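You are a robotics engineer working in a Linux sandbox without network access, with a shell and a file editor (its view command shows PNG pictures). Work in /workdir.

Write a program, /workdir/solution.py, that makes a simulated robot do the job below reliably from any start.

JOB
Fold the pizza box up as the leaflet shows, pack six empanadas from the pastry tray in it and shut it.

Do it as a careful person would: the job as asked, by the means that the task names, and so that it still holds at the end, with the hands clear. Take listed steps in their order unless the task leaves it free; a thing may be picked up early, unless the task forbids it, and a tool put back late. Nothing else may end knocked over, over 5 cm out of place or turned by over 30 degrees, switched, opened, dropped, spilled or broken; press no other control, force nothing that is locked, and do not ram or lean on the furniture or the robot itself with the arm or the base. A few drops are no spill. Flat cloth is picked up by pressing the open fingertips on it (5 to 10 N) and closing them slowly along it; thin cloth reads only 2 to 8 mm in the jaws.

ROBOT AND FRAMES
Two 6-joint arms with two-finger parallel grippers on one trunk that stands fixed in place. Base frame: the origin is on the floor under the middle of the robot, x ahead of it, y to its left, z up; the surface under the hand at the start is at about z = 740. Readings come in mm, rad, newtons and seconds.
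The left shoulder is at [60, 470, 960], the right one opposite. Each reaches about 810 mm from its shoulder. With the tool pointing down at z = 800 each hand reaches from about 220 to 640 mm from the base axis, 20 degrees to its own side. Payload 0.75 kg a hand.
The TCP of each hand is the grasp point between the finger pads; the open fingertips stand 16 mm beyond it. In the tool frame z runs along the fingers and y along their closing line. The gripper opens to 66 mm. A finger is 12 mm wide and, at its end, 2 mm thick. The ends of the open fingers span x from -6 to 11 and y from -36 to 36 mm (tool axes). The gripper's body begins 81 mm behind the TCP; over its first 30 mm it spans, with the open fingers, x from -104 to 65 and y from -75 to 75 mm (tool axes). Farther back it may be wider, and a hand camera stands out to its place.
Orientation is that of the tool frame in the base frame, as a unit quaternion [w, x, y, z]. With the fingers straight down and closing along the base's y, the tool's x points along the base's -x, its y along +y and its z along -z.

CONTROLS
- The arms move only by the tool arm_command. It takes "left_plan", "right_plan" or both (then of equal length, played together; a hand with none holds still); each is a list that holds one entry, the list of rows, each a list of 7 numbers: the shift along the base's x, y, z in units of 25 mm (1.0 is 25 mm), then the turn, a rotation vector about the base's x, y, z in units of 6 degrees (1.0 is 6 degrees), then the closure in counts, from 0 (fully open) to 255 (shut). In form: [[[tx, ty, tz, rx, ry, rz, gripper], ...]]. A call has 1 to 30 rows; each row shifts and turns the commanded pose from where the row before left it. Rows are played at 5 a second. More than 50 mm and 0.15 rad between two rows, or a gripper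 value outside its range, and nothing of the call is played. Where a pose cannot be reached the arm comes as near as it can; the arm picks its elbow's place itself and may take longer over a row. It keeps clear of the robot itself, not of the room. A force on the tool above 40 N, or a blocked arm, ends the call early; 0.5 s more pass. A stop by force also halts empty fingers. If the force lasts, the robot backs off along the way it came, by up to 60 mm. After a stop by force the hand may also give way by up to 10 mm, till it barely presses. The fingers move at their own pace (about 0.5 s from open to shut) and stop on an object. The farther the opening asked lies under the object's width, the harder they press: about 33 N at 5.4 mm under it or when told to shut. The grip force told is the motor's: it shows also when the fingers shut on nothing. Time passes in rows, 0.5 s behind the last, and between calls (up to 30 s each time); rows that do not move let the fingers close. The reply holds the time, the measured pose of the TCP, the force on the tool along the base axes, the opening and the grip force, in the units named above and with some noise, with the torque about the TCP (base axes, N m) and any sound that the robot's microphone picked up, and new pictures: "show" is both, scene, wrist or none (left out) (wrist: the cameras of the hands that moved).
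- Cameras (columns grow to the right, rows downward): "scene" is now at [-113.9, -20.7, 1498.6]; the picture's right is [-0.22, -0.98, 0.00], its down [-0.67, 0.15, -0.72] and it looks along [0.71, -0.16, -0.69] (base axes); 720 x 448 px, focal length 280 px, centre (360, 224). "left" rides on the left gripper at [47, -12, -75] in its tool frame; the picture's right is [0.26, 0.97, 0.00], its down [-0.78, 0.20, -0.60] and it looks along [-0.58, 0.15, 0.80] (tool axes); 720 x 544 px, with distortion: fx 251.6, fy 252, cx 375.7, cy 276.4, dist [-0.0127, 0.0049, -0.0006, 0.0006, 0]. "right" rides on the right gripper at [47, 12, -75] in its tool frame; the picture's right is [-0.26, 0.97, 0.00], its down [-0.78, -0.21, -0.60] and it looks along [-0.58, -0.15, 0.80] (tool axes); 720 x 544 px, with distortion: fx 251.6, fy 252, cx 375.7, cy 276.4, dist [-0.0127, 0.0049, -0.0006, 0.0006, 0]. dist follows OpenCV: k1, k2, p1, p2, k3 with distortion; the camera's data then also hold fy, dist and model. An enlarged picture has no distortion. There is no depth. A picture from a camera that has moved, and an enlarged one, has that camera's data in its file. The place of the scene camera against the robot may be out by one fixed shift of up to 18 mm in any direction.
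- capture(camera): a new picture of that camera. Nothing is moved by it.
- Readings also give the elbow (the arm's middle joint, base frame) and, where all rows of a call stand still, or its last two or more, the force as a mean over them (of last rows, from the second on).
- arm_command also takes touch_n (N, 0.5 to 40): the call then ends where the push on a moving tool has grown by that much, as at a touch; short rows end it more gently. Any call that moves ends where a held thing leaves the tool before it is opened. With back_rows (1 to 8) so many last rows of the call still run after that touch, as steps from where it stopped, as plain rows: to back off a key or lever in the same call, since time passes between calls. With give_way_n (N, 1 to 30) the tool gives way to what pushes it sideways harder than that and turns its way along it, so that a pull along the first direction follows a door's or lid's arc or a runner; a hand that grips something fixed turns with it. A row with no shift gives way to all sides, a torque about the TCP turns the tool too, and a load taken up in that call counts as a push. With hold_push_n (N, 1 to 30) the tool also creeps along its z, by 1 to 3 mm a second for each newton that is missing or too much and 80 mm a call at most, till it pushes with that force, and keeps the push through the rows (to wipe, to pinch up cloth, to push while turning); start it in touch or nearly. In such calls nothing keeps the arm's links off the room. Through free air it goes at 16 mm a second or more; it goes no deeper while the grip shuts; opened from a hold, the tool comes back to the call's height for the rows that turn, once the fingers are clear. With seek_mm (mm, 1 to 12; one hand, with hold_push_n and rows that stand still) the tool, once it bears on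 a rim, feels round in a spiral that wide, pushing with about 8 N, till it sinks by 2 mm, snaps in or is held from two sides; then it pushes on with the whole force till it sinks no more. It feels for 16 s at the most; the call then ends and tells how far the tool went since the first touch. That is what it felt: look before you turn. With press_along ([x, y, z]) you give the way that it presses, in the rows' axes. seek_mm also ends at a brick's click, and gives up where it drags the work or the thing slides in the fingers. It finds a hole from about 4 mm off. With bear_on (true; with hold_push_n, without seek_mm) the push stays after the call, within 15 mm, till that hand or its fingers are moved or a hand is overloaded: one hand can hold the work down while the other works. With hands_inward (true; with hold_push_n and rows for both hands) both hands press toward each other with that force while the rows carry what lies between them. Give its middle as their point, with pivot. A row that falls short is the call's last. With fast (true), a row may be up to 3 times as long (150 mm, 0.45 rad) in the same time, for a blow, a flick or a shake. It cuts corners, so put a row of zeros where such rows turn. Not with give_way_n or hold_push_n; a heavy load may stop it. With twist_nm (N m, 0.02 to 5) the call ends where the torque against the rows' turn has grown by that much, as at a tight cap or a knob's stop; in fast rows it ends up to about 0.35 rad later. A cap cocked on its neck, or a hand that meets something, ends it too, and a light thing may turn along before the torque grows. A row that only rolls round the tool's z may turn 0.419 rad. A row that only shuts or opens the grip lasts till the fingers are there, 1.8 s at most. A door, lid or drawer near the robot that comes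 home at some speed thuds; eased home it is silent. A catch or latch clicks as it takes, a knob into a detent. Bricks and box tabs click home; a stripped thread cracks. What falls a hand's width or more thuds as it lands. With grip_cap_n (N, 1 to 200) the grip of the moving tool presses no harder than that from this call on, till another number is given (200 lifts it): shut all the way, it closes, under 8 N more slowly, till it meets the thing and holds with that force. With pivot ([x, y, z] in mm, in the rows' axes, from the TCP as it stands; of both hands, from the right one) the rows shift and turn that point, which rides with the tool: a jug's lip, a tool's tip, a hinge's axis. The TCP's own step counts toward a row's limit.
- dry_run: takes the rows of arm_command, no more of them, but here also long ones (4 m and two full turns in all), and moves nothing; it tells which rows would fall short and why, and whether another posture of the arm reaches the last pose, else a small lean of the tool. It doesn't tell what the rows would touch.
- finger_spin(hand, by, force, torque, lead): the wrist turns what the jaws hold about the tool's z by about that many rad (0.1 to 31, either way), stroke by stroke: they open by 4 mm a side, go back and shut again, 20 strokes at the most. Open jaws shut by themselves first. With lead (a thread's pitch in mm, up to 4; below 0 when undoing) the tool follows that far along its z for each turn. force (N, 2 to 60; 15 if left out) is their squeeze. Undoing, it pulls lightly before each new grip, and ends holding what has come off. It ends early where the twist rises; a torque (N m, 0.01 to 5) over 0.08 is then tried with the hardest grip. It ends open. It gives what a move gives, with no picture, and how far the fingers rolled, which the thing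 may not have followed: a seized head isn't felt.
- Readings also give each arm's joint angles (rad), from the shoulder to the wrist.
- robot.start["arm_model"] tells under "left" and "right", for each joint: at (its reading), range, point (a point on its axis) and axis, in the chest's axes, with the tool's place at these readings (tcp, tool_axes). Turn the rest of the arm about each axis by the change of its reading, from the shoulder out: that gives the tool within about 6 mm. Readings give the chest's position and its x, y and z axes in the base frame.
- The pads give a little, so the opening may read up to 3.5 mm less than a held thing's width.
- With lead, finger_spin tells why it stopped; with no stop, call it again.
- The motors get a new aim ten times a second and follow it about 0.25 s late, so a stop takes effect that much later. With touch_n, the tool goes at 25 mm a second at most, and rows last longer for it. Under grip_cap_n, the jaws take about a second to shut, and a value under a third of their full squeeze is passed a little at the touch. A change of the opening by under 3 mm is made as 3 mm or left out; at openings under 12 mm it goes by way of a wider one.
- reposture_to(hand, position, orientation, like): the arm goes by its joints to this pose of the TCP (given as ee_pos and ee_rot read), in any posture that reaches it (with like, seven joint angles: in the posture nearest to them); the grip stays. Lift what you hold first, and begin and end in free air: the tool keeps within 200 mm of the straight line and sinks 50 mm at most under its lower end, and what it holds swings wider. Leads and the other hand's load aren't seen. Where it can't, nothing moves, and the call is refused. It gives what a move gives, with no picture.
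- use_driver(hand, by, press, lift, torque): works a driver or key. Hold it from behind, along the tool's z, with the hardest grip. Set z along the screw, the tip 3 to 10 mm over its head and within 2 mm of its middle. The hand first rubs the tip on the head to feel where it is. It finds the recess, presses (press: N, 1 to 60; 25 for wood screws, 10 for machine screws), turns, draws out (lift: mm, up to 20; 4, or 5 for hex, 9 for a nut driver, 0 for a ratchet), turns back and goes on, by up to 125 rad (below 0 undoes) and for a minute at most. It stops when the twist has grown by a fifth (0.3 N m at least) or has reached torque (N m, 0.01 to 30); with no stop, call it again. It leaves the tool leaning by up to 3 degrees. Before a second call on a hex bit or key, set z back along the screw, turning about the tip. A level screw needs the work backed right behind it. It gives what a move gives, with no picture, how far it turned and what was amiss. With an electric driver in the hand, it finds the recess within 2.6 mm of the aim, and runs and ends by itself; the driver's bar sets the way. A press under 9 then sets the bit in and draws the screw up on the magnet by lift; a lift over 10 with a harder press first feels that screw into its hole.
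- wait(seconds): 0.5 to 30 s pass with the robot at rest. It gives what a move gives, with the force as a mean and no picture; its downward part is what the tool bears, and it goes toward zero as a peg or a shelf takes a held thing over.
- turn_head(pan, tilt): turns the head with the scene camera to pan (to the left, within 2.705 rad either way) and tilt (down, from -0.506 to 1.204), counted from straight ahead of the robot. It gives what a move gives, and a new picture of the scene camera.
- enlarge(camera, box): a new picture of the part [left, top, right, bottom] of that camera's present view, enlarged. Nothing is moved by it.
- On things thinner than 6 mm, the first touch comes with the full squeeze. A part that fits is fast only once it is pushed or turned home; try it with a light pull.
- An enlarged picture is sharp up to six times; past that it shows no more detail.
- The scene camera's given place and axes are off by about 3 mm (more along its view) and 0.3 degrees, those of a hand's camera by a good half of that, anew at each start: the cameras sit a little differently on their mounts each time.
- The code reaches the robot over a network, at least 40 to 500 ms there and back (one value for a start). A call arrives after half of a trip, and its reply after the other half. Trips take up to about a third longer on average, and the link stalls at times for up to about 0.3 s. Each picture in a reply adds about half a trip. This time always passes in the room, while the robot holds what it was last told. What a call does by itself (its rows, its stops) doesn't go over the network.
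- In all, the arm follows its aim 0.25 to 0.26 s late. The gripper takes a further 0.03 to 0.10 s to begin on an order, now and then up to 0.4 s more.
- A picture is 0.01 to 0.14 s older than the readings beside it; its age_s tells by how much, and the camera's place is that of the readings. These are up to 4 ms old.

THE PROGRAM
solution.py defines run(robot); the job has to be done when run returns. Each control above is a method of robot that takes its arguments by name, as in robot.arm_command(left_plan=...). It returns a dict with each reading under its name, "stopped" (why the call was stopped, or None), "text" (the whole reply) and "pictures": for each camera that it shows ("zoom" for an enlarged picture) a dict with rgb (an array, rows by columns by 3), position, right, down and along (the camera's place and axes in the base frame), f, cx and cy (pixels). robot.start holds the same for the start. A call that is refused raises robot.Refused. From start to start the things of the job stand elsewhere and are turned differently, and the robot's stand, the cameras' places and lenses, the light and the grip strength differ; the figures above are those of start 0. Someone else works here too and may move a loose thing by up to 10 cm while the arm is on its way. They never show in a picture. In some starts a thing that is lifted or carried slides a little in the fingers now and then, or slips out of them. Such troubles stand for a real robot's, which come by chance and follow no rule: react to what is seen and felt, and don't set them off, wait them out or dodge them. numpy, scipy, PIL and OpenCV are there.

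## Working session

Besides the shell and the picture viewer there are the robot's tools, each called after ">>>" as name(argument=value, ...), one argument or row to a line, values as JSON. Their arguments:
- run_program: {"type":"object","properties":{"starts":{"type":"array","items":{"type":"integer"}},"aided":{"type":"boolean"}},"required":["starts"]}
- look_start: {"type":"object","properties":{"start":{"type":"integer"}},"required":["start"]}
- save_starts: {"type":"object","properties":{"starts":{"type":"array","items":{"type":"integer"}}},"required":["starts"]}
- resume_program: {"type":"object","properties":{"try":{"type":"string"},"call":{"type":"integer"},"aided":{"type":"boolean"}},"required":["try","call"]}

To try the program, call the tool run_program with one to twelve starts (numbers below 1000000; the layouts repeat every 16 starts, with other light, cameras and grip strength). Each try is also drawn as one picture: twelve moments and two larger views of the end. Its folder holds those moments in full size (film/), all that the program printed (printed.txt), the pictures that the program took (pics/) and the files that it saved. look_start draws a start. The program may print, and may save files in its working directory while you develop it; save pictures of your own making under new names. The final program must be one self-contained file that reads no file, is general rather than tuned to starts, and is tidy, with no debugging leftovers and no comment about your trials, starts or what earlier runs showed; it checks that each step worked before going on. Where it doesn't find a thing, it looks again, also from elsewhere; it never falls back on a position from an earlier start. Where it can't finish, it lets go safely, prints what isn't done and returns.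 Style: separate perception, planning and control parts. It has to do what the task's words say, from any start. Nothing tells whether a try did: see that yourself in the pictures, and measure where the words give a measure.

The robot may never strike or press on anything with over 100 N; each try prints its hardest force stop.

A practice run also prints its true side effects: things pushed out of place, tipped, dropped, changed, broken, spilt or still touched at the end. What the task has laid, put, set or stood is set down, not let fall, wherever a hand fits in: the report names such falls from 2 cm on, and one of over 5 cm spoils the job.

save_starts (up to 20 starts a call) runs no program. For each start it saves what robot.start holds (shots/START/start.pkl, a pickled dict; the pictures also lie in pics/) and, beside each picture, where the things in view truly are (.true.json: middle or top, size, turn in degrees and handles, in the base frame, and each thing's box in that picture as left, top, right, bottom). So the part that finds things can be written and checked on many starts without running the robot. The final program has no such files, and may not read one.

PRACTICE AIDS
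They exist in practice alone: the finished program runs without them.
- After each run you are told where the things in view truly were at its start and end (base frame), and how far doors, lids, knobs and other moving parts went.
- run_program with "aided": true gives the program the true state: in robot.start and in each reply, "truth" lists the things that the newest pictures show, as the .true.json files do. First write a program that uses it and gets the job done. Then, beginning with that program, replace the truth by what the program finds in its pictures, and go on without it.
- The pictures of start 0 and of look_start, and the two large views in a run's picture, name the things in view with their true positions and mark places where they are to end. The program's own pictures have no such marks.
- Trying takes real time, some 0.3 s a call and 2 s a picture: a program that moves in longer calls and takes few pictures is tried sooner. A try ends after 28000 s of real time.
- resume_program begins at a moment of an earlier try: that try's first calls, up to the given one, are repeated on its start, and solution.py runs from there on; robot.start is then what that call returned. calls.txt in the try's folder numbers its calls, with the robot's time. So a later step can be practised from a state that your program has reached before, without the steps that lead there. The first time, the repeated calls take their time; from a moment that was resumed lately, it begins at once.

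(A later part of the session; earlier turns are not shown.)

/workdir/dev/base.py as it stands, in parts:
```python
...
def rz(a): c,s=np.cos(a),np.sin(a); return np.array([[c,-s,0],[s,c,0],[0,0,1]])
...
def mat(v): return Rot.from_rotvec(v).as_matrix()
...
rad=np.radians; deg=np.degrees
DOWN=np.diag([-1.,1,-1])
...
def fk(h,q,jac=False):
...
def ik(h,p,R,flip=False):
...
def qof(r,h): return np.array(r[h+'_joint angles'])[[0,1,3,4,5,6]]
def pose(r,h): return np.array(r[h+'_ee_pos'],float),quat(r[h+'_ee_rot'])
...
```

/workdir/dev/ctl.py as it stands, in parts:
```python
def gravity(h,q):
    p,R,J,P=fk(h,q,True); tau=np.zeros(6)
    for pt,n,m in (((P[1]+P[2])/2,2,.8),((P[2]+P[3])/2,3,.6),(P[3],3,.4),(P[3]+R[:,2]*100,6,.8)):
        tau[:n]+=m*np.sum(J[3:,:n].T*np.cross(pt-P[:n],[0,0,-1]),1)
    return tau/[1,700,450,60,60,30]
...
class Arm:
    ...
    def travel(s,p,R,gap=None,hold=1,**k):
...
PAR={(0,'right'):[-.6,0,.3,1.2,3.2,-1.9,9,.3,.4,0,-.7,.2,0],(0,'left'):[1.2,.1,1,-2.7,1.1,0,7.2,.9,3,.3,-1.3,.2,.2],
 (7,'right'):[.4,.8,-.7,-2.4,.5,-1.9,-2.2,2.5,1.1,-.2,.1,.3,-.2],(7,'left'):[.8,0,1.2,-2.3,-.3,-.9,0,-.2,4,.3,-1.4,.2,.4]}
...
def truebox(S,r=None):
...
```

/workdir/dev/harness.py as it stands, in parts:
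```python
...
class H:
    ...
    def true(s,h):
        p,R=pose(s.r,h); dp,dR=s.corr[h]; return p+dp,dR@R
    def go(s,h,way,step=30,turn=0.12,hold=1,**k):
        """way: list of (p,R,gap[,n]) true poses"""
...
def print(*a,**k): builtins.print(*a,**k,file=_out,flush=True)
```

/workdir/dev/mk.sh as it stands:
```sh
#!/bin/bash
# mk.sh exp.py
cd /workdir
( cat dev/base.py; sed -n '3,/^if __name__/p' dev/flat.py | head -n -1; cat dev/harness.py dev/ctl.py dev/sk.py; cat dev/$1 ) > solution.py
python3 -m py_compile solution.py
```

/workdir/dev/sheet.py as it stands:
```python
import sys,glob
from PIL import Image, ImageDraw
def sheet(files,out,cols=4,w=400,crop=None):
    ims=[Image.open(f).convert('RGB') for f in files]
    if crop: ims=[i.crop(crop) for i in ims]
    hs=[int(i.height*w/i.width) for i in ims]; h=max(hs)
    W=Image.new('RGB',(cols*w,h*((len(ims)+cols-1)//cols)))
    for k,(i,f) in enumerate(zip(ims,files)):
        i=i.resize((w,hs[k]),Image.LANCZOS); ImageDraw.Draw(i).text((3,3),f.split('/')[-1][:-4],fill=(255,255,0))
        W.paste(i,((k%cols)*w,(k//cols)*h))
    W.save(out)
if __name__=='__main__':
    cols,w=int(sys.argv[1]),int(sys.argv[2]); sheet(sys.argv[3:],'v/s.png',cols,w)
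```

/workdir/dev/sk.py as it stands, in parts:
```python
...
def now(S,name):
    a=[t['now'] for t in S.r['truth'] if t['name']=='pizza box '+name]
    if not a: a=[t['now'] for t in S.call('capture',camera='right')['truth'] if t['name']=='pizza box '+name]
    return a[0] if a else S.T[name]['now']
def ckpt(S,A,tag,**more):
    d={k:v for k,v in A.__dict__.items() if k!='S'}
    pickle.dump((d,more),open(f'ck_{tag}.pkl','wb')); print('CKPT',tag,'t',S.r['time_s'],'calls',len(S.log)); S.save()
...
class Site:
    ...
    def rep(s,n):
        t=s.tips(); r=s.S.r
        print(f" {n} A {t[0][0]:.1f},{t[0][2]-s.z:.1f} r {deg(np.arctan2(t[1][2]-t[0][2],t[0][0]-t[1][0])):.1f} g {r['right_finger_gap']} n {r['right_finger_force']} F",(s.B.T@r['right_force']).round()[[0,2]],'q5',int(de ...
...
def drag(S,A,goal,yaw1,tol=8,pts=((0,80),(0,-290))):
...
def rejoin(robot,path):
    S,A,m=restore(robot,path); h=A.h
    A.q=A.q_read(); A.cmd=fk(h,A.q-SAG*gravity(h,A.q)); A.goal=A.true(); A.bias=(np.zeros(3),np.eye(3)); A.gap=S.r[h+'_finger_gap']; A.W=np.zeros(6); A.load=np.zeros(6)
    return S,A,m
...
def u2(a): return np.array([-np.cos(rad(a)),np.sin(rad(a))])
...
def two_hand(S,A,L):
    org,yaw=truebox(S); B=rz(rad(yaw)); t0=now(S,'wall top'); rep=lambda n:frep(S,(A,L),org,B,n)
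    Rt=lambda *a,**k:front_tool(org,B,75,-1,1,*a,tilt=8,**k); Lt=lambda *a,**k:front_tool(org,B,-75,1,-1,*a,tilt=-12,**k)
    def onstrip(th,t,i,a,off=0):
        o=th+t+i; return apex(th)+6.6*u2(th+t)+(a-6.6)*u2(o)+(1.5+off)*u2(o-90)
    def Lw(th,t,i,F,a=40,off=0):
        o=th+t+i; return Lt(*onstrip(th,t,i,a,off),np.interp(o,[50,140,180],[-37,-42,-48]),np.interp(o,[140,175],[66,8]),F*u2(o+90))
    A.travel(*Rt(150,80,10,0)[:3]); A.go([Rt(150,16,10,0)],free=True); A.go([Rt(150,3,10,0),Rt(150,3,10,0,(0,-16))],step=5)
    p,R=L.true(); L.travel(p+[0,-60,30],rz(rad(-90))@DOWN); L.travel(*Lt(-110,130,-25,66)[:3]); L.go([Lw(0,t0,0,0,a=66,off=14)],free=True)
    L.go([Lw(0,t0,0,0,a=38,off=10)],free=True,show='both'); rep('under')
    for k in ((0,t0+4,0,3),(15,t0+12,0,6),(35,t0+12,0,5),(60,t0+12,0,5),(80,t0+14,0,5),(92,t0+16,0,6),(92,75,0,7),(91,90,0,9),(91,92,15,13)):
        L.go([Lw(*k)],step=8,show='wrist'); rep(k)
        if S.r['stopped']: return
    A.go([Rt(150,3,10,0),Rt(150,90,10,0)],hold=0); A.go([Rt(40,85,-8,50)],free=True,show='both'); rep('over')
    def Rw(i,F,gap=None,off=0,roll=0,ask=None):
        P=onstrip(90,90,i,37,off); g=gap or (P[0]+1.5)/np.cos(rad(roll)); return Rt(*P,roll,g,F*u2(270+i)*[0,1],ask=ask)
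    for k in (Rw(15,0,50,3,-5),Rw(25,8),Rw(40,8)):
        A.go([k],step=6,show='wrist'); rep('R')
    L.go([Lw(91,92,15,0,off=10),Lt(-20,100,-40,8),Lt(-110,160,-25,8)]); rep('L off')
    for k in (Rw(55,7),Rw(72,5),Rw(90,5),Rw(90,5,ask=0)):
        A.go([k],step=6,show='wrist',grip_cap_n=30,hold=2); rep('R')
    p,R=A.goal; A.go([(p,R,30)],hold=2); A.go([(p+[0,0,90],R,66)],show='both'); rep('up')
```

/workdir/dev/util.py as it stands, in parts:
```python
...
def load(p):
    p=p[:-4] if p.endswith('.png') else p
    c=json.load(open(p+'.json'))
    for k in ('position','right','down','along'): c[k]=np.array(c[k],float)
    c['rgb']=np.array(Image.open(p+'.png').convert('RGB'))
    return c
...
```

View /workdir/v/s.png

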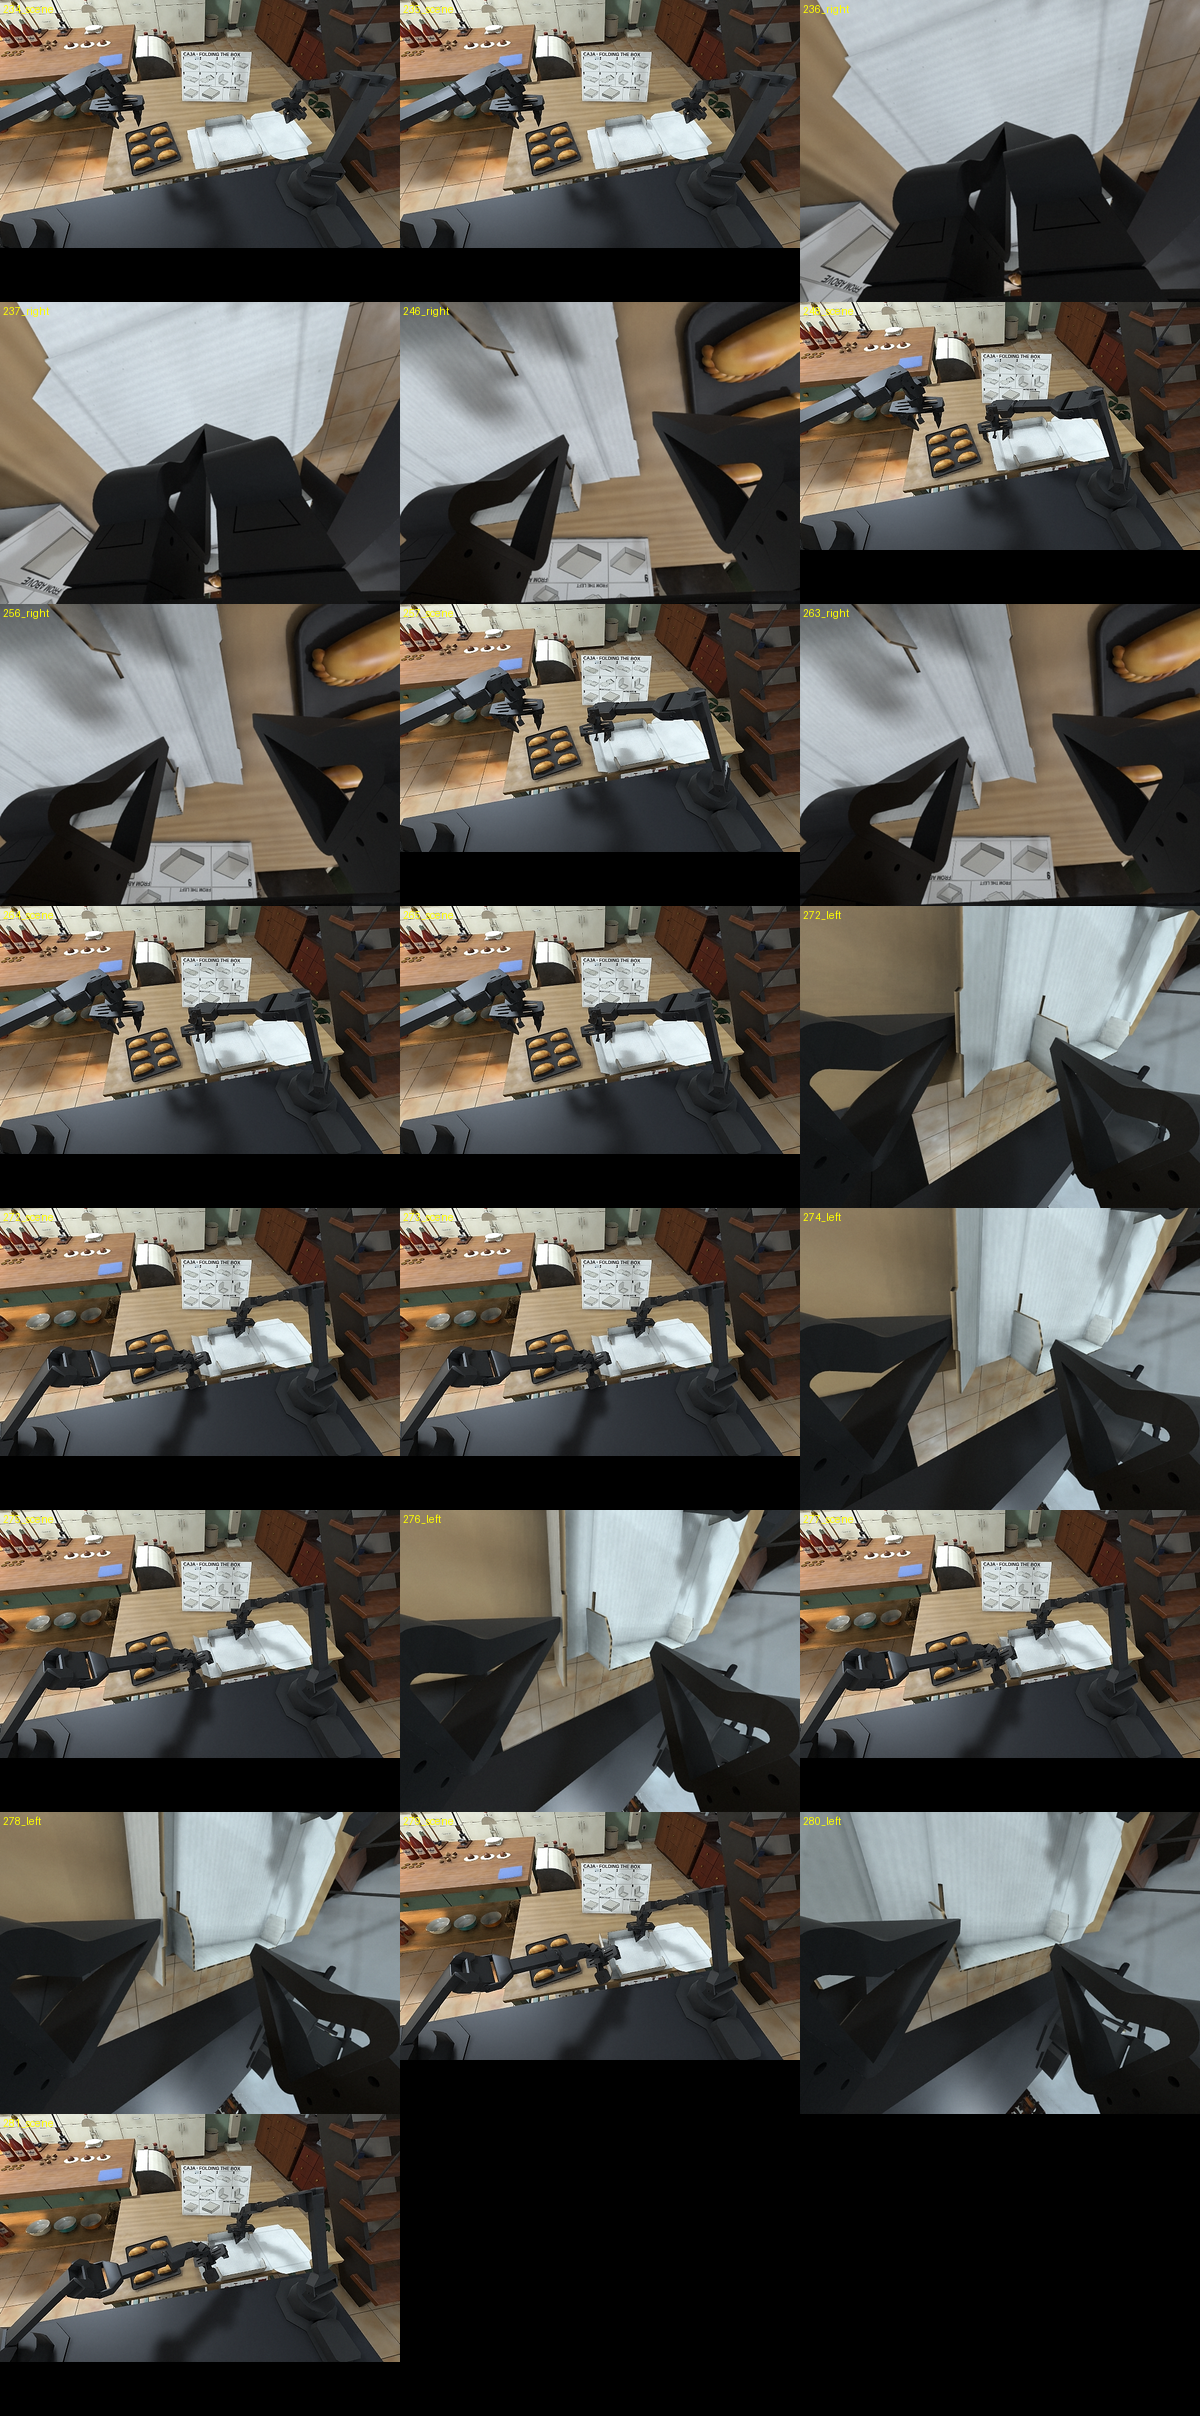

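```bash
cd /workdir && cat > dev/g2.py <<'EOF'
import sys,pickle; sys.path.insert(0,'/workdir/dev')
from base import *
exec(open('/workdir/dev/ctl.py').read().split('class Arm')[0])
def track(log,start,h):
    q=qof(start,h); p,R=fk(h,q-SAG*gravity(h,q)); out=[]; sg=np.zeros(6); ql=q
    for name,k,r,_ in log:
        if name=='arm_command' and h+'_plan' in k:
            for row in k[h+'_plan'][0]:
                p=p+np.array(row[:3])*25; R=mat(rad(np.array(row[3:6])*6))@R
            qm=qof(r,h); qs=[x for x in (ik(h,p,R,f) for f in (0,1)) if x is not None]
            if r['stopped']: p,R=pose(r,h)
            elif qs:
                qc=min(qs,key=lambda x:abs(x-qm).sum()); out.append((qc,qm,gravity(h,qm),qm-ql,r[h+'_force']))
            ql=qm
    return out
if __name__=='__main__':
    log=pickle.load(open(sys.argv[1]+'/log.pkl','rb')); st=pickle.load(open('shots/'+sys.argv[1].split('start')[1]+'/start.pkl','rb'))
    for qc,qm,g,d,F in track(log,st,sys.argv[2])[:int(sys.argv[3])]: print('err',deg(qm-qc).round(2),'tau',g[1:5].round(2),'move',deg(d).round(0))
EOF
python3 dev/g2.py runs/038_start3 left 20; python3 dev/g2.py runs/036_start3 right 14
```

```text
err [ 0.08  0.44  0.97 -0.4  -0.54  0.44] tau [ 1.18  0.97  0.01 -0.  ] move [  5.  12. -23.  -0.  10. -85.]
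err [ 0.01  0.1   2.08  0.02 -1.02 -0.49] tau [ 1.57  1.07 -0.4   0.51] move [ -2.  31. -17.  19. -37. -96.]
err [-0.29  3.2   0.39  1.27 -0.21 -1.72] tau [ 1.47  1.01 -0.23  0.64] move [  4.  -7.  35.  23. -49.   4.]
err [-0.03 -0.    2.26  0.17 -1.31 -0.43] tau [ 1.65  1.11 -0.31  0.83] move [  2.  19. -37. -18.  18.  11.]
err [ 0.21  3.04  0.46 -0.26 -0.83 -0.68] tau [ 1.58  1.08 -0.54  0.56] move [ -3. -10.  11.  10.  11.  39.]
err [ 0.21  3.2   0.16 -0.34 -0.14 -0.38] tau [ 1.52  1.05 -0.41  0.6 ] move [ -6.  -5.  13.  -1. -11.  24.]
err [-0.19  0.73  0.94  1.06 -0.19 -1.34] tau [ 1.6   1.06 -0.39  0.53] move [  6.  12. -10.  15. -10. -88.]
err [ 0.25  0.46 -0.16 -0.01  0.26  0.5 ] tau [ 1.12  0.93  0.   -0.01] move [-26.  15.  10.  -0. -25. -25.]
err [ 0.29  2.72 -0.18 -0.86  0.05  1.08] tau [0.97 0.85 0.15 0.34] move [  7.  -7.  22. -13. -31. -48.]
err [ 0.33  0.79  0.31 -0.21 -0.14 -0.16] tau [ 1.22  0.91 -0.41 -0.24] move [-29.  16. -31.  33.  41.  84.]
err [ 0.11  2.65 -0.19 -0.08 -0.13  0.55] tau [ 0.93  0.84  0.21 -0.12] move [ 10. -17.  28. -32. -15. -77.]
err [ 0.03  0.88 -0.08 -0.45  0.38 -0.21] tau [ 1.03  0.81 -0.26 -0.43] move [14.  8. -9. 25. 15. 43.]
err [ 0.2   2.32 -0.37 -0.12  0.38  0.06] tau [ 0.76  0.93 -0.41  0.21] move [-15. -22.  19.  14. -28.   7.]
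err [ 0.33  0.43  0.76 -0.01 -0.75  0.46] tau [ 1.15  0.83 -0.04 -0.13] move [ -32.   30.  -25.  -25.   13. -141.]
err [ 0.26  0.08  0.37 -0.08 -0.56  0.19] tau [ 1.17  0.73 -0.02 -0.13] move [  0.   7.   2.  -0. -10.   1.]
err [ 0.23 -0.47  0.63 -0.05 -0.73  0.23] tau [ 1.18  0.71 -0.02 -0.14] move [ 0.  2.  0.  0. -1.  0.]
err [ 0.07  2.43  1.23 -0.41 -1.3   0.62] tau [ 1.05  0.79 -0.02 -0.12] move [ -4. -14.   7.  -0.   6.  -4.]
err [ 0.16 -0.06  1.46 -0.59 -1.17  0.12] tau [ 1.12  0.82 -0.12 -0.12] move [51.  4. -7.  6.  3. 48.]
err [ 0.19  0.6  -0.1  -0.57 -0.22  0.44] tau [ 1.17  0.72 -0.11 -0.14] move [ 0.  8.  1.  0. -8. -1.]
err [ 0.31  0.07 -0.53 -0.33 -0.56  0.48] tau [ 1.17  0.71 -0.1  -0.12] move [ 0.  1.  1.  0. -2.  0.]
err [ 0.06  2.45  1.18 -0.47 -0.98  0.48] tau [ 1.1   0.81 -0.12 -0.12] move [  1. -11.   2.  -0.   9.   2.]
```

```bash
cd /workdir && python3 - <<'EOF'
s=open('dev/sk.py').read()
a=s.index("    def Lw(th,t,i,F"); b=s.index("    A.go([Rt(150,3,10,0),Rt(150,90,10,0)]")
s=s[:a]+"""    def Lw(th,t,i,F,a=30,off=0):
        o=th+t+i; return Lt(*onstrip(th,t,i,a,off),np.interp(o,[50,100,140,180],[-48,-42,-43,-48]),np.interp(o,[130,165],[66,8]),F*u2(o+90))
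    A.travel(*Rt(150,80,10,0)[:3]); A.go([Rt(150,16,10,0)],free=True); A.go([Rt(150,3,10,0),Rt(150,3,10,0,(0,-16))],step=5)
    p,R=L.true(); L.travel(p+[0,-60,30],rz(rad(-90))@DOWN); L.travel(*Lt(-110,130,-25,66)[:3]); L.go([Lw(0,t0,0,0,a=66,off=10)],free=True)
    L.go([Lw(0,t0,0,0,a=45,off=7)],free=True); L.go([Lw(0,t0,0,0,a=30,off=7)],free=True,show='wrist'); rep('under')
    for k in ((0,t0+6,0,0),(6,50,0,2),(15,60,0,5),(28,62,0,5),(42,62,0,5),(58,62,0,5),(72,62,0,5),(84,62,0,5,32),(92,64,0,6,34),(92,78,0,7,36),(91,90,0,8,37),(91,92,15,13,37)):
        L.go([Lw(*k)],step=8,show='wrist' if k[0] in (42,92,91) else None,free=k[0]<80); rep((k[:3],onstrip(*k[:3],k[4] if len(k)>4 else 30).round()))
        if S.r['stopped']: return
    ckpt(S,A,'held',L={k:v for k,v in L.__dict__.items() if k!='S'})
"""+s[b:]
s=s.replace("Lw(91,92,15,0,off=10)","Lw(91,92,15,0,37,10)")
open('dev/sk.py','w').write(s)
EOF
cat > dev/e30.py <<'EOF'
def run(robot):
    S,A,_=rejoin(robot,'/workdir/runs/039_start3/ck_top.pkl'); L=Arm(S,'left',PAR[3,'left'])
    drag(S,A,np.array([390,-280]),0)
    ckpt(S,A,'moved')
    two_hand(S,A,L)
    ckpt(S,A,'lock')
EOF
bash dev/mk.sh e30.py; grep -n -E "^ *22[2-6]" runs/039_start3/calls.txt | cut -c1-120
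cat > dev/show.sh <<'EOF'
#!/bin/bash
# show.sh cols width pattern [count]
cd /workdir; d=$(ls -d runs/* | tail -1); cut -c1-${W:-330} $d/out.txt; tail -3 $d/printed.txt | cut -c1-200; python3 dev/sheet.py ${1:-4} ${2:-300} $(ls $d/pics/*.png | grep -v /000_ | grep -E "${3:-left|right}" | tail -n ${4:-12})
EOF
```

```text
222:222 466.8 s arm_command
223:223 469.2 s arm_command
224:224 469.3 s capture
225:225 469.4 s capture
226:226 472.0 s arm_command
```

>>> resume_program(
  try="runs/039_start3",
  call=224,
  aided=true,
)

```text
start 3: the program ran to its end; ended at 554 s after 73 calls; force stops 0; side effects: none; picture: runs/040_start3/film.png
truly, at the start (base frame, mm): pizza box middle [447.0, -328.0, 741.0], turned -178.0 degrees; empanada middle [448.0, 58.0, 758.0], turned -75.0 degrees; pizza box inside top [447.0, -330.0, 743.0], turned -178.0 degrees; empanada middle [367.0, 41.0, 758.0], turned -81.0 degrees; empanada middle [529.0, 75.0, 758.0], turned -82.0 degrees; empanada middle [506.0, 189.0, 758.0], turned -76.0 degrees; empanada middle [343.0, 155.0, 758.0], turned -74.0 degrees; empanada middle [424.0, 172.0, 758.0], turned -80.0 degrees; pastry tray middle [437.0, 115.0, 746.0], turned -78.0 degrees; pizza box right front ear middle [291.0, -197.0, 741.0], turned to 0.0 degrees (shut 90.0, open 0.0); pizza box wall top middle [440.0, -164.0, 741.0], turned to -0.0 degrees (shut 90.0, open 0.0); pizza box inner wall middle [439.0, -137.0, 741.0], turned to 0.0 degrees (shut 90.0, open 0.0); pizza box front wall middle [442.0, -192.0, 741.0], turned to -0.0 degrees (shut 90.0, open 0.0); pizza box right side middle [296.0, -334.0, 741.0], turned to 0.0 degrees (shut 90.0, open 0.0); pizza box left front ear middle [592.0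, -185.0, 741.0], turned to 0.0 degrees (shut 90.0, open 0.0); pizza box right back ear middle [302.0, -470.0, 741.0], turned to 0.0 degrees (shut 90.0, open 0.0)
truly, at the end (base frame, mm): pizza box middle [403.0, -264.0, 742.0], turned 180.0 degrees; empanada middle [448.0, 58.0, 758.0], turned -75.0 degrees; pizza box inside top [403.0, -266.0, 743.0], turned 180.0 degrees; empanada middle [367.0, 41.0, 758.0], turned -81.0 degrees; empanada middle [529.0, 75.0, 758.0], turned -82.0 degrees; empanada middle [506.0, 189.0, 758.0], turned -76.0 degrees; empanada middle [343.0, 155.0, 758.0], turned -74.0 degrees; empanada middle [424.0, 172.0, 758.0], turned -80.0 degrees; pizza box left front ear middle [503.0, -150.0, 768.0], turned to 77.8 degrees (shut 90.0, open 0.0); pizza box front wall middle [403.0, -128.0, 742.0], turned to 0.1 degrees (shut 90.0, open 0.0); pizza box wall top middle [403.0, -101.0, 743.0], turned to 33.0 degrees (shut 90.0, open 0.0); pizza box inner wall middle [403.0, -78.0, 759.0], turned to 0.8 degrees (shut 90.0, open 0.0); pizza box left side middle [532.0, -264.0, 766.0], turned to 85.5 degrees (shut 90.0, open 0.0); pizza box right front ear middle [303.0, -148.0, 768.0], turned to 74.0 degrees (shut 90.0, open 0.0); pizza box left back ear middle [504.0, -375.0, 768.0], turned to 84.2 degrees (shut 90.0, open 0.0); pizza box right side middle [275.0, -264.0, 766.0], turned to 86.4 degrees (shut 90.0, open 0.0)
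truly, parts that move: pizza box right front ear turns from 90 (shut) to 0 (open) degrees: 0 at the start, 0 to 79.1 on the way, 74 at the end; pizza box wall top turns from 90 (shut) to 0 (open) degrees: -0 at the start, -0 to 65.9 on the way, 33 at the end; pizza box inner wall turns from 90 (shut) to 0 (open) degrees: 0 at the start, -0.8 to 12.7 on the way, 0.8 at the end; pizza box front wall turns from 90 (shut) to 0 (open) degrees: -0 at the start, -0.6 to 0.1 on the way, 0.1 at the end; pizza box right side turns from 90 (shut) to 0 (open) degrees: 0 at the start, 0 to 92 on the way, 86.4 at the end; pizza box left front ear turns from 90 (shut) to 0 (open) degrees: 0 at the start, 0 to 80.9 on the way, 77.8 at the end; pizza box right back ear turns from 90 (shut) to 0 (open) degrees: 0 at the start, 0 to 84.1 on the way, 83.6 at the end; pizza box left side turns from 90 (shut) to 0 (open) degrees: 79.8 at the start, 79.8 to 92 on the way, 85.5 at the end
```

```bash
cd /workdir && W=190 bash dev/show.sh 4 300 "left|right" 12
```

```text
drag [ 387. -309.] 1.9
drag [ 383. -276.] 2.0
drag [ 392. -279.] 1.4
drag [ 389. -279.] 0.5
CKPT moved t 499.3 calls 16
   !! left hand out of reach, approached as far as the arm can: row 5 (row 5: joint 6 at its end (1 is at the shoulder); short by 25.0 mm and 0.052 rad)
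   !! left hand out of reach, approached as far as the arm can: row 1 (row 1: joint 6 at its end (1 is at the shoulder); short by 27.0 mm and 0.07 rad)
   !! left hand out of reach, approached as far as the arm can: row 1 (row 1: joint 6 at its end (1 is at the shoulder); short by 31.0 mm and 0.07 rad)
under R 150.1,3.6 150.1,3.6 X73 F1,23 n18 L -57.0,82.6 -105.5,38.7 X-60 F3,3 n0 lbe=84 lfe=77 ls=80 rbe=84 rfe=79 wt=33 box 390,-278,741 y0 t0
   !! left hand out of reach, approached as far as the arm can: row 1 (row 1: joint 6 at its end (1 is at the shoulder); short by 23.0 mm and 0.105 rad)
((0, 39.1, 0), array([-74.,  19.])) R 150.1,3.6 150.1,3.6 X73 F1,23 n19 L -52.2,85.0 -100.2,40.5 X-59 F3,2 n0 lbe=84 lfe=77 ls=80 rbe=84 rfe=79 wt=33 box 390,-278,741 y0 t0
   !! left hand out of reach, approached as far as the arm can: row 1 (row 1: joint 6 at its end (1 is at the shoulder); short by 17.0 mm and 0.052 rad)
((6, 50, 0), array([-67.,  31.])) R 150.1,3.6 150.1,3.6 X73 F0,23 n18 L -42.3,83.8 -89.6,38.3 X-60 F3,3 n0 lbe=84 lfe=77 ls=80 rbe=84 rfe=79 wt=33 box 390,-278,741 y0 t0
((15, 60, 0), array([-57.,  43.])) R 150.1,3.6 150.1,3.6 X73 F1,22 n18 L -7.5,72.5 -54.0,27.0 X-70 F5,3 n0 lbe=84 lfe=77 ls=80 rfe=79 rs=84 wt=33 box 390,-278,741 y0 t0
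((28, 62, 0), array([-45.,  55.])) R 150.1,3.6 150.1,3.6 X73 F-1,24 n18 L 7.2,92.5 -39.1,46.5 X-71 F3,-0 n0 lbe=84 lfe=77 ls=80 rfe=79 rs=84 wt=33 box 390,-278,741 y0 t0
((42, 62, 0), array([-31.,  64.])) R 150.1,3.6 150.1,3.6 X73 F0,22 n18 L 27.3,125.1 -18.2,78.3 X-70 F5,1 n0 lbe=84 lfe=77 ls=80 rbe=84 rfe=79 rs=84 wt=33 box 390,-278,741 y0 t0
((58, 62, 0), array([-12.,  70.])) R 150.1,3.6 150.1,3.6 X73 F0,22 n18 L 46.7,136.9 1.9,89.7 X-74 F7,1 n0 lbe=84 lfe=77 ls=80 rbe=84 rfe=79 rs=84 wt=33 box 390,-278,741 y0 t0
((72, 62, 0), array([ 5., 71.])) R 150.1,3.6 150.1,3.6 X73 F-0,23 n18 L 56.7,123.4 16.6,81.2 X-73 F7,1 n0 lbe=84 lfe=77 ls=80 rbe=84 rfe=79 rs=84 wt=33 box 390,-278,741 y0 t0
((84, 62, 0), array([21., 70.])) R 150.1,3.6 150.1,3.6 X73 F-0,23 n18 L 58.8,109.8 32.5,81.0 X-70 F6,2 n0 lbe=84 lfe=77 ls=80 rbe=84 rfe=79 rs=84 wt=33 box 390,-278,741 y0 t0
((92, 64, 0), array([32., 66.])) R 150.1,3.6 150.1,3.6 X73 F-0,23 n18 L 56.2,90.2 40.9,73.1 X-67 F7,2 n0 lbe=84 lfe=77 ls=80 rfe=79 rs=84 wt=33 box 390,-278,741 y0 t0
((92, 78, 0), array([37., 58.])) R 150.1,3.6 150.1,3.6 X73 F-1,23 n18 L 45.6,66.5 40.4,60.6 X-62 F-1,2 n0 lbe=84 ls=80 rfe=79 rs=84 wt=33 box 390,-278,741 y0 t0
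((91, 90, 0), array([38., 52.])) R 150.1,3.6 150.1,3.6 X73 F-0,23 n17 L 43.4,55.7 38.3,49.8 X-61 F-2,2 n0 lbe=84 ls=80 rfe=79 rs=84 wt=33 box 390,-278,741 y0 t0
((91, 92, 15), array([37., 42.])) R 150.1,3.5 150.1,3.5 X73 F0,22 n18 L 36.6,40.4 31.9,35.1 X-54 F0,6 n0 lbe=84 ls=80 rfe=74 rs=92 wt=33 box 390,-278,741 y0 t0
CKPT held t 532.3 calls 51
over R 38.7,85.2 -10.5,78.2 X76 F-5,0 n0 L 36.6,40.5 31.9,35.1 X-53 F-0,6 n0 lfe=77 ls=80 rbe=84 rfe=74 rs=92 wt=33 box 390,-278,741 y0 t0
R R 36.6,47.9 -12.9,43.7 X74 F1,1 n0 L 36.6,40.5 31.9,35.1 X-53 F0,7 n0 lfe=77 ls=80 rbe=84 rfe=74 rs=92 wt=33 box 390,-278,741 y0 t0
R R 30.9,33.1 -5.3,32.9 X67 F5,2 n0 L 36.6,40.4 31.9,35.0 X-53 F0,6 n0 lfe=81 ls=88 rbe=84 rfe=74 rs=92 wt=33 box 390,-278,741 y0 t0
R R 26.3,30.1 -7.1,30.2 X66 F-3,7 n1 L 36.3,40.2 31.6,34.9 X-52 F-1,6 n0 lfe=79 ls=91 rbe=84 rfe=74 rs=92 wt=33 box 391,-278,742 y0 t0
L off R 27.5,29.4 -5.8,29.6 X69 F-3,4 n0 L -102.5,172.3 -109.7,169.0 X-70 F-5,-2 n0 lbe=84 lfe=78 ls=92 rfe=74 rs=86 wt=33 box 394,-279,742 y0 t0
R R 21.6,29.2 -5.0,29.4 X74 F-5,9 n0 L -102.6,172.3 -109.8,169.0 X-69 F-5,-1 n0 lbe=84 lfe=79 ls=92 rfe=74 rs=86 wt=33 box 397,-279,742 y-1 t0
R R 14.9,29.1 -3.2,29.3 X76 F-7,11 n0 L -102.6,172.3 -109.8,169.0 X-69 F-6,-2 n0 lbe=84 lfe=79 ls=92 rfe=74 rs=86 wt=33 box 399,-280,742 y-1 t0
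R R 7.0,29.1 -2.6,29.2 X78 F-7,10 n0 L -102.8,172.3 -109.9,168.9 X-69 F-4,-1 n0 lbe=84 lfe=79 ls=92 rfe=74 rs=86 wt=33 box 400,-281,742 y-1 t0
R R 1.4,29.2 1.4,29.2 X77 F-3,12 n20 L -102.8,172.3 -109.9,168.9 X-69 F-5,-2 n0 lbe=84 lfe=79 ls=92 rfe=74 rs=86 wt=33 box 399,-284,742 y-2 t0
up R 35.3,110.2 -30.4,110.3 X76 F-1,-3 n0 L -102.8,172.3 -109.9,168.9 X-69 F-5,-2 n0 lbe=84 lfe=78 ls=86 rfe=74 rs=86 wt=33 box 403,-264,742 y0 t0
CKPT lock t 553.7 calls 73
```

View /workdir/v/s.png

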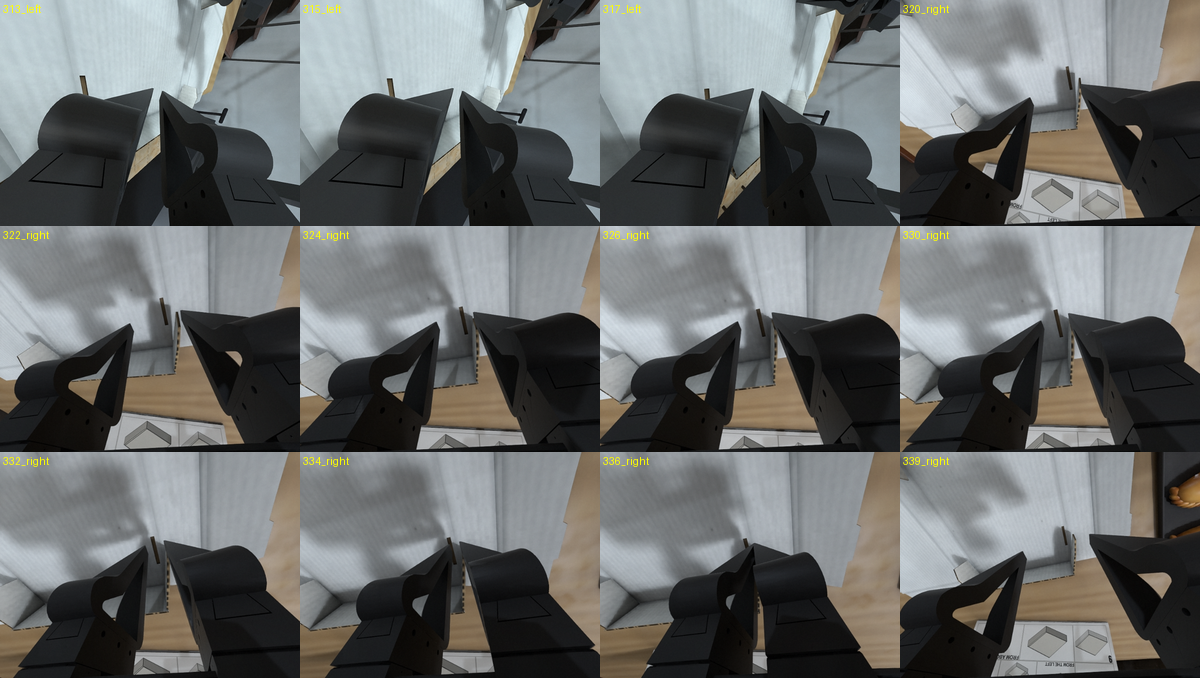

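```bash
cd /workdir && python3 - <<'EOF'
s=open('dev/sk.py').read()
a=s.index("    def Lw(th,t,i,F"); b=s.index("    A.travel(*Rt(150,80,10,0)[:3])")
s=s[:a]+"""    def Lw(th,t,i,F,a=31,off=0):
        o=th+t+i; P=onstrip(th,t,i,a,off) if o>54 else onstrip(th,t,i,53.6)-(53.6-a)*u2(54)+off*u2(-36)
        return Lt(*P,np.interp(o,[60,140,180],[-36,-40,-45]),np.interp(o,[130,165],[66,8]),F*u2(o+90))
"""+s[b:]
s=s.replace("L.go([Lw(0,t0,0,0,a=66,off=10)],free=True)","L.go([Lw(0,t0,0,0,a=80,off=8)],free=True)").replace("L.go([Lw(0,t0,0,0,a=45,off=7)],free=True); L.go([Lw(0,t0,0,0,a=30,off=7)]","L.go([Lw(0,t0,0,0,a=50,off=5)],free=True); L.go([Lw(0,t0,0,0,a=33,off=4)]")
s=s.replace("else 30).round()","else 31).round()").replace("tilt=-12,**k)","tilt=-15,**k)")
open('dev/sk.py','w').write(s)
EOF
cat > dev/e30.py <<'EOF'
def run(robot):
    S,A,_=rejoin(robot,'/workdir/runs/040_start3/ck_moved.pkl'); L=Arm(S,'left',PAR[3,'left'])
    two_hand(S,A,L)
    ckpt(S,A,'lock')
EOF
bash dev/mk.sh e30.py; grep -E " 499.3 s" runs/040_start3/calls.txt
```

```text
239 499.3 s arm_command
240 499.3 s capture
```

>>> resume_program(
  try="runs/040_start3",
  call=240,
  aided=true,
)

```text
start 3: the program crashed; ended at 500 s after 2 calls; force stops 0; side effects: none; picture: runs/041_start3/film.png
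truly, at the start (base frame, mm): pizza box middle [447.0, -328.0, 741.0], turned -178.0 degrees; empanada middle [448.0, 58.0, 758.0], turned -75.0 degrees; pizza box inside top [447.0, -330.0, 743.0], turned -178.0 degrees; empanada middle [367.0, 41.0, 758.0], turned -81.0 degrees; empanada middle [529.0, 75.0, 758.0], turned -82.0 degrees; empanada middle [506.0, 189.0, 758.0], turned -76.0 degrees; empanada middle [343.0, 155.0, 758.0], turned -74.0 degrees; empanada middle [424.0, 172.0, 758.0], turned -80.0 degrees; pastry tray middle [437.0, 115.0, 746.0], turned -78.0 degrees; pizza box right front ear middle [291.0, -197.0, 741.0], turned to 0.0 degrees (shut 90.0, open 0.0); pizza box wall top middle [440.0, -164.0, 741.0], turned to -0.0 degrees (shut 90.0, open 0.0); pizza box inner wall middle [439.0, -137.0, 741.0], turned to 0.0 degrees (shut 90.0, open 0.0); pizza box front wall middle [442.0, -192.0, 741.0], turned to -0.0 degrees (shut 90.0, open 0.0); pizza box right side middle [296.0, -334.0, 741.0], turned to 0.0 degrees (shut 90.0, open 0.0); pizza box left front ear middle [592.0, -185.0, 741.0], turned to 0.0 degrees (shut 90.0, open 0.0); pizza box right back ear middle [302.0, -470.0, 741.0], turned to 0.0 degrees (shut 90.0, open 0.0)
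truly, at the end (base frame, mm): pizza box middle [389.0, -279.0, 742.0], turned -180.0 degrees; empanada middle [448.0, 58.0, 758.0], turned -75.0 degrees; pizza box inside top [389.0, -281.0, 743.0], turned -180.0 degrees; empanada middle [367.0, 41.0, 758.0], turned -81.0 degrees; empanada middle [529.0, 75.0, 758.0], turned -82.0 degrees; empanada middle [506.0, 189.0, 758.0], turned -76.0 degrees; empanada middle [343.0, 155.0, 758.0], turned -74.0 degrees; empanada middle [424.0, 172.0, 758.0], turned -80.0 degrees; pizza box lid middle [391.0, -546.0, 741.0], turned to 0.0 degrees (shut 90.0, open 0.0); pizza box lid flap middle [391.0, -673.0, 742.0], turned to 0.0 degrees (shut 90.0, open 0.0); pizza box right lid wing middle [249.0, -550.0, 742.0], turned to 0.2 degrees (shut 90.0, open 0.0); pizza box left lid wing middle [532.0, -549.0, 742.0], turned to 0.1 degrees (shut 90.0, open 0.0); pizza box back wall middle [390.0, -415.0, 742.0], turned to -0.0 degrees (shut 90.0, open 0.0); pizza box right back ear middle [288.0, -391.0, 769.0], turned to 83.6 degrees (shut 90.0, open 0.0); pizza box left back ear middle [494.0, -389.0, 770.0], turned to 84.3 degrees (shut 90.0, open 0.0); pizza box right side middle [260.0, -280.0, 766.0], turned to 83.5 degrees (shut 90.0, open 0.0)
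truly, parts that move: pizza box right front ear turns from 90 (shut) to 0 (open) degrees: 0 at the start, 0 to 78.8 on the way, 78.8 at the end; pizza box wall top turns from 90 (shut) to 0 (open) degrees: -0 at the start, -0 to 33.1 on the way, 33.1 at the end; pizza box inner wall turns from 90 (shut) to 0 (open) degrees: 0 at the start, 0 to 0.8 on the way, 0.8 at the end; pizza box front wall turns from 90 (shut) to 0 (open) degrees: -0 at the start, -0.6 to 0.1 on the way, 0.1 at the end; pizza box right side turns from 90 (shut) to 0 (open) degrees: 0 at the start, 0 to 83.5 on the way, 83.5 at the end; pizza box left front ear turns from 90 (shut) to 0 (open) degrees: 0 at the start, 0 to 77.3 on the way, 77.3 at the end; pizza box right back ear turns from 90 (shut) to 0 (open) degrees: 0 at the start, 0 to 83.6 on the way, 83.6 at the end; pizza box left side turns from 90 (shut) to 0 (open) degrees: 79.8 at the start, 79.8 to 79.8 on the way, 79.8 at the end
Traceback (most recent call last):
  File "solution.py", line 492, in run
    two_hand(S,A,L)
    ~~~~~~~~^^^^^^^
  File "solution.py", line 467, in two_hand
    org,yaw=truebox(S); B=rz(rad(yaw)); t0=now(S,'wall top'); rep=lambda n:frep(S,(A,L),org,B,n)
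                                           ~~~^^^^^^^^^^^^^^
  File "solution.py", line 265, in now
    return a[0] if a else S.T[name]['now']
                          ~~~^^^^^^
KeyError: 'wall top'
```

```bash
cd /workdir && python3 - <<'EOF'
s=open('dev/sk.py').read()
s=s.replace("B=rz(rad(yaw)); t0=now(S,'wall top'); rep=lambda","B=rz(rad(yaw)); rep=lambda")
s=s.replace("    A.travel(*Rt(150,80,10,0)[:3]); A.go([Rt(150,16,10,0)]","    A.travel(*Rt(150,80,10,0)[:3]); truebox(S); t0=now(S,'wall top'); A.go([Rt(150,16,10,0)]")
open('dev/sk.py','w').write(s)
EOF
bash dev/mk.sh e30.py; sed -n '/^def two_hand/,$p' dev/sk.py | cut -c1-220 | head -16
```

```text
def two_hand(S,A,L):
    org,yaw=truebox(S); B=rz(rad(yaw)); rep=lambda n:frep(S,(A,L),org,B,n)
    Rt=lambda *a,**k:front_tool(org,B,75,-1,1,*a,tilt=8,**k); Lt=lambda *a,**k:front_tool(org,B,-75,1,-1,*a,tilt=-15,**k)
    def onstrip(th,t,i,a,off=0):
        o=th+t+i; return apex(th)+6.6*u2(th+t)+(a-6.6)*u2(o)+(1.5+off)*u2(o-90)
    def Lw(th,t,i,F,a=31,off=0):
        o=th+t+i; P=onstrip(th,t,i,a,off) if o>54 else onstrip(th,t,i,53.6)-(53.6-a)*u2(54)+off*u2(-36)
        return Lt(*P,np.interp(o,[60,140,180],[-36,-40,-45]),np.interp(o,[130,165],[66,8]),F*u2(o+90))
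    A.travel(*Rt(150,80,10,0)[:3]); truebox(S); t0=now(S,'wall top'); A.go([Rt(150,16,10,0)],free=True); A.go([Rt(150,3,10,0),Rt(150,3,10,0,(0,-16))],step=5)
    p,R=L.true(); L.travel(p+[0,-60,30],rz(rad(-90))@DOWN); L.travel(*Lt(-110,130,-25,66)[:3]); L.go([Lw(0,t0,0,0,a=80,off=8)],free=True)
    L.go([Lw(0,t0,0,0,a=50,off=5)],free=True); L.go([Lw(0,t0,0,0,a=33,off=4)],free=True,show='wrist'); rep('under')
    for k in ((0,t0+6,0,0),(6,50,0,2),(15,60,0,5),(28,62,0,5),(42,62,0,5),(58,62,0,5),(72,62,0,5),(84,62,0,5,32),(92,64,0,6,34),(92,78,0,7,36),(91,90,0,8,37),(91,92,15,13,37)):
        L.go([Lw(*k)],step=8,show='wrist' if k[0] in (42,92,91) else None,free=k[0]<80); rep((k[:3],onstrip(*k[:3],k[4] if len(k)>4 else 31).round()))
        if S.r['stopped']: return
    ckpt(S,A,'held',L={k:v for k,v in L.__dict__.items() if k!='S'})
    A.go([Rt(150,3,10,0),Rt(150,90,10,0)],hold=0); A.go([Rt(40,85,-8,50)],free=True,show='both'); rep('over')
```

>>> resume_program(
  try="runs/040_start3",
  call=240,
  aided=true,
)

```text
start 3: the program ran to its end; ended at 560 s after 57 calls; force stops 0; side effects: emp box inner is still touched; picture: runs/042_start3/film.png
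truly, at the start (base frame, mm): pizza box middle [447.0, -328.0, 741.0], turned -178.0 degrees; empanada middle [448.0, 58.0, 758.0], turned -75.0 degrees; pizza box inside top [447.0, -330.0, 743.0], turned -178.0 degrees; empanada middle [367.0, 41.0, 758.0], turned -81.0 degrees; empanada middle [529.0, 75.0, 758.0], turned -82.0 degrees; empanada middle [506.0, 189.0, 758.0], turned -76.0 degrees; empanada middle [343.0, 155.0, 758.0], turned -74.0 degrees; empanada middle [424.0, 172.0, 758.0], turned -80.0 degrees; pastry tray middle [437.0, 115.0, 746.0], turned -78.0 degrees; pizza box right front ear middle [291.0, -197.0, 741.0], turned to 0.0 degrees (shut 90.0, open 0.0); pizza box wall top middle [440.0, -164.0, 741.0], turned to -0.0 degrees (shut 90.0, open 0.0); pizza box inner wall middle [439.0, -137.0, 741.0], turned to 0.0 degrees (shut 90.0, open 0.0); pizza box front wall middle [442.0, -192.0, 741.0], turned to -0.0 degrees (shut 90.0, open 0.0); pizza box right side middle [296.0, -334.0, 741.0], turned to 0.0 degrees (shut 90.0, open 0.0); pizza box left front ear middle [592.0, -185.0, 741.0], turned to 0.0 degrees (shut 90.0, open 0.0); pizza box right back ear middle [302.0, -470.0, 741.0], turned to 0.0 degrees (shut 90.0, open 0.0)
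truly, at the end (base frame, mm): pizza box middle [365.0, -240.0, 741.0], turned 163.0 degrees; empanada middle [448.0, 58.0, 758.0], turned -75.0 degrees; pizza box inside top [364.0, -241.0, 743.0], turned 163.0 degrees; empanada middle [367.0, 41.0, 758.0], turned -81.0 degrees; empanada middle [529.0, 75.0, 758.0], turned -82.0 degrees; empanada middle [506.0, 189.0, 758.0], turned -76.0 degrees; empanada middle [343.0, 155.0, 758.0], turned -74.0 degrees; pizza box inner wall middle [389.0, -161.0, 782.0], turned to 17.9 degrees (shut 90.0, open 0.0); pizza box wall top middle [397.0, -136.0, 790.0], turned to 92.7 degrees (shut 90.0, open 0.0); pizza box front wall middle [398.0, -133.0, 766.0], turned to 89.3 degrees (shut 90.0, open 0.0); pizza box right side middle [244.0, -203.0, 766.0], turned to 89.5 degrees (shut 90.0, open 0.0); pizza box left side middle [486.0, -277.0, 766.0], turned to 89.5 degrees (shut 90.0, open 0.0); pizza box right back ear middle [237.0, -317.0, 766.0], turned to 83.6 degrees (shut 90.0, open 0.0); pizza box back wall middle [325.0, -370.0, 741.0], turned to -0.0 degrees (shut 90.0, open 0.0); pizza box left back ear middle [427.0, -375.0, 766.0], turned to 84.3 degrees (shut 90.0, open 0.0); pastry tray middle [437.0, 115.0, 746.0], turned -78.0 degrees
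truly, parts that move: pizza box right front ear turns from 90 (shut) to 0 (open) degrees: 0 at the start, 0 to 87.7 on the way, 87.7 at the end; pizza box wall top turns from 90 (shut) to 0 (open) degrees: -0 at the start, -0 to 98.2 on the way, 92.7 at the end; pizza box inner wall turns from 90 (shut) to 0 (open) degrees: 0 at the start, 0 to 25 on the way, 17.9 at the end; pizza box front wall turns from 90 (shut) to 0 (open) degrees: -0 at the start, -0 to 89.3 on the way, 89.3 at the end; pizza box right side turns from 90 (shut) to 0 (open) degrees: 0 at the start, 0 to 90.3 on the way, 89.5 at the end; pizza box left front ear turns from 90 (shut) to 0 (open) degrees: 0 at the start, 0 to 101.5 on the way, 90 at the end; pizza box right back ear turns from 90 (shut) to 0 (open) degrees: 0 at the start, 0 to 83.6 on the way, 83.6 at the end; pizza box lid turns from 90 (shut) to 0 (open) degrees: 0 at the start, 0 to 0 on the way, 0 at the end
```

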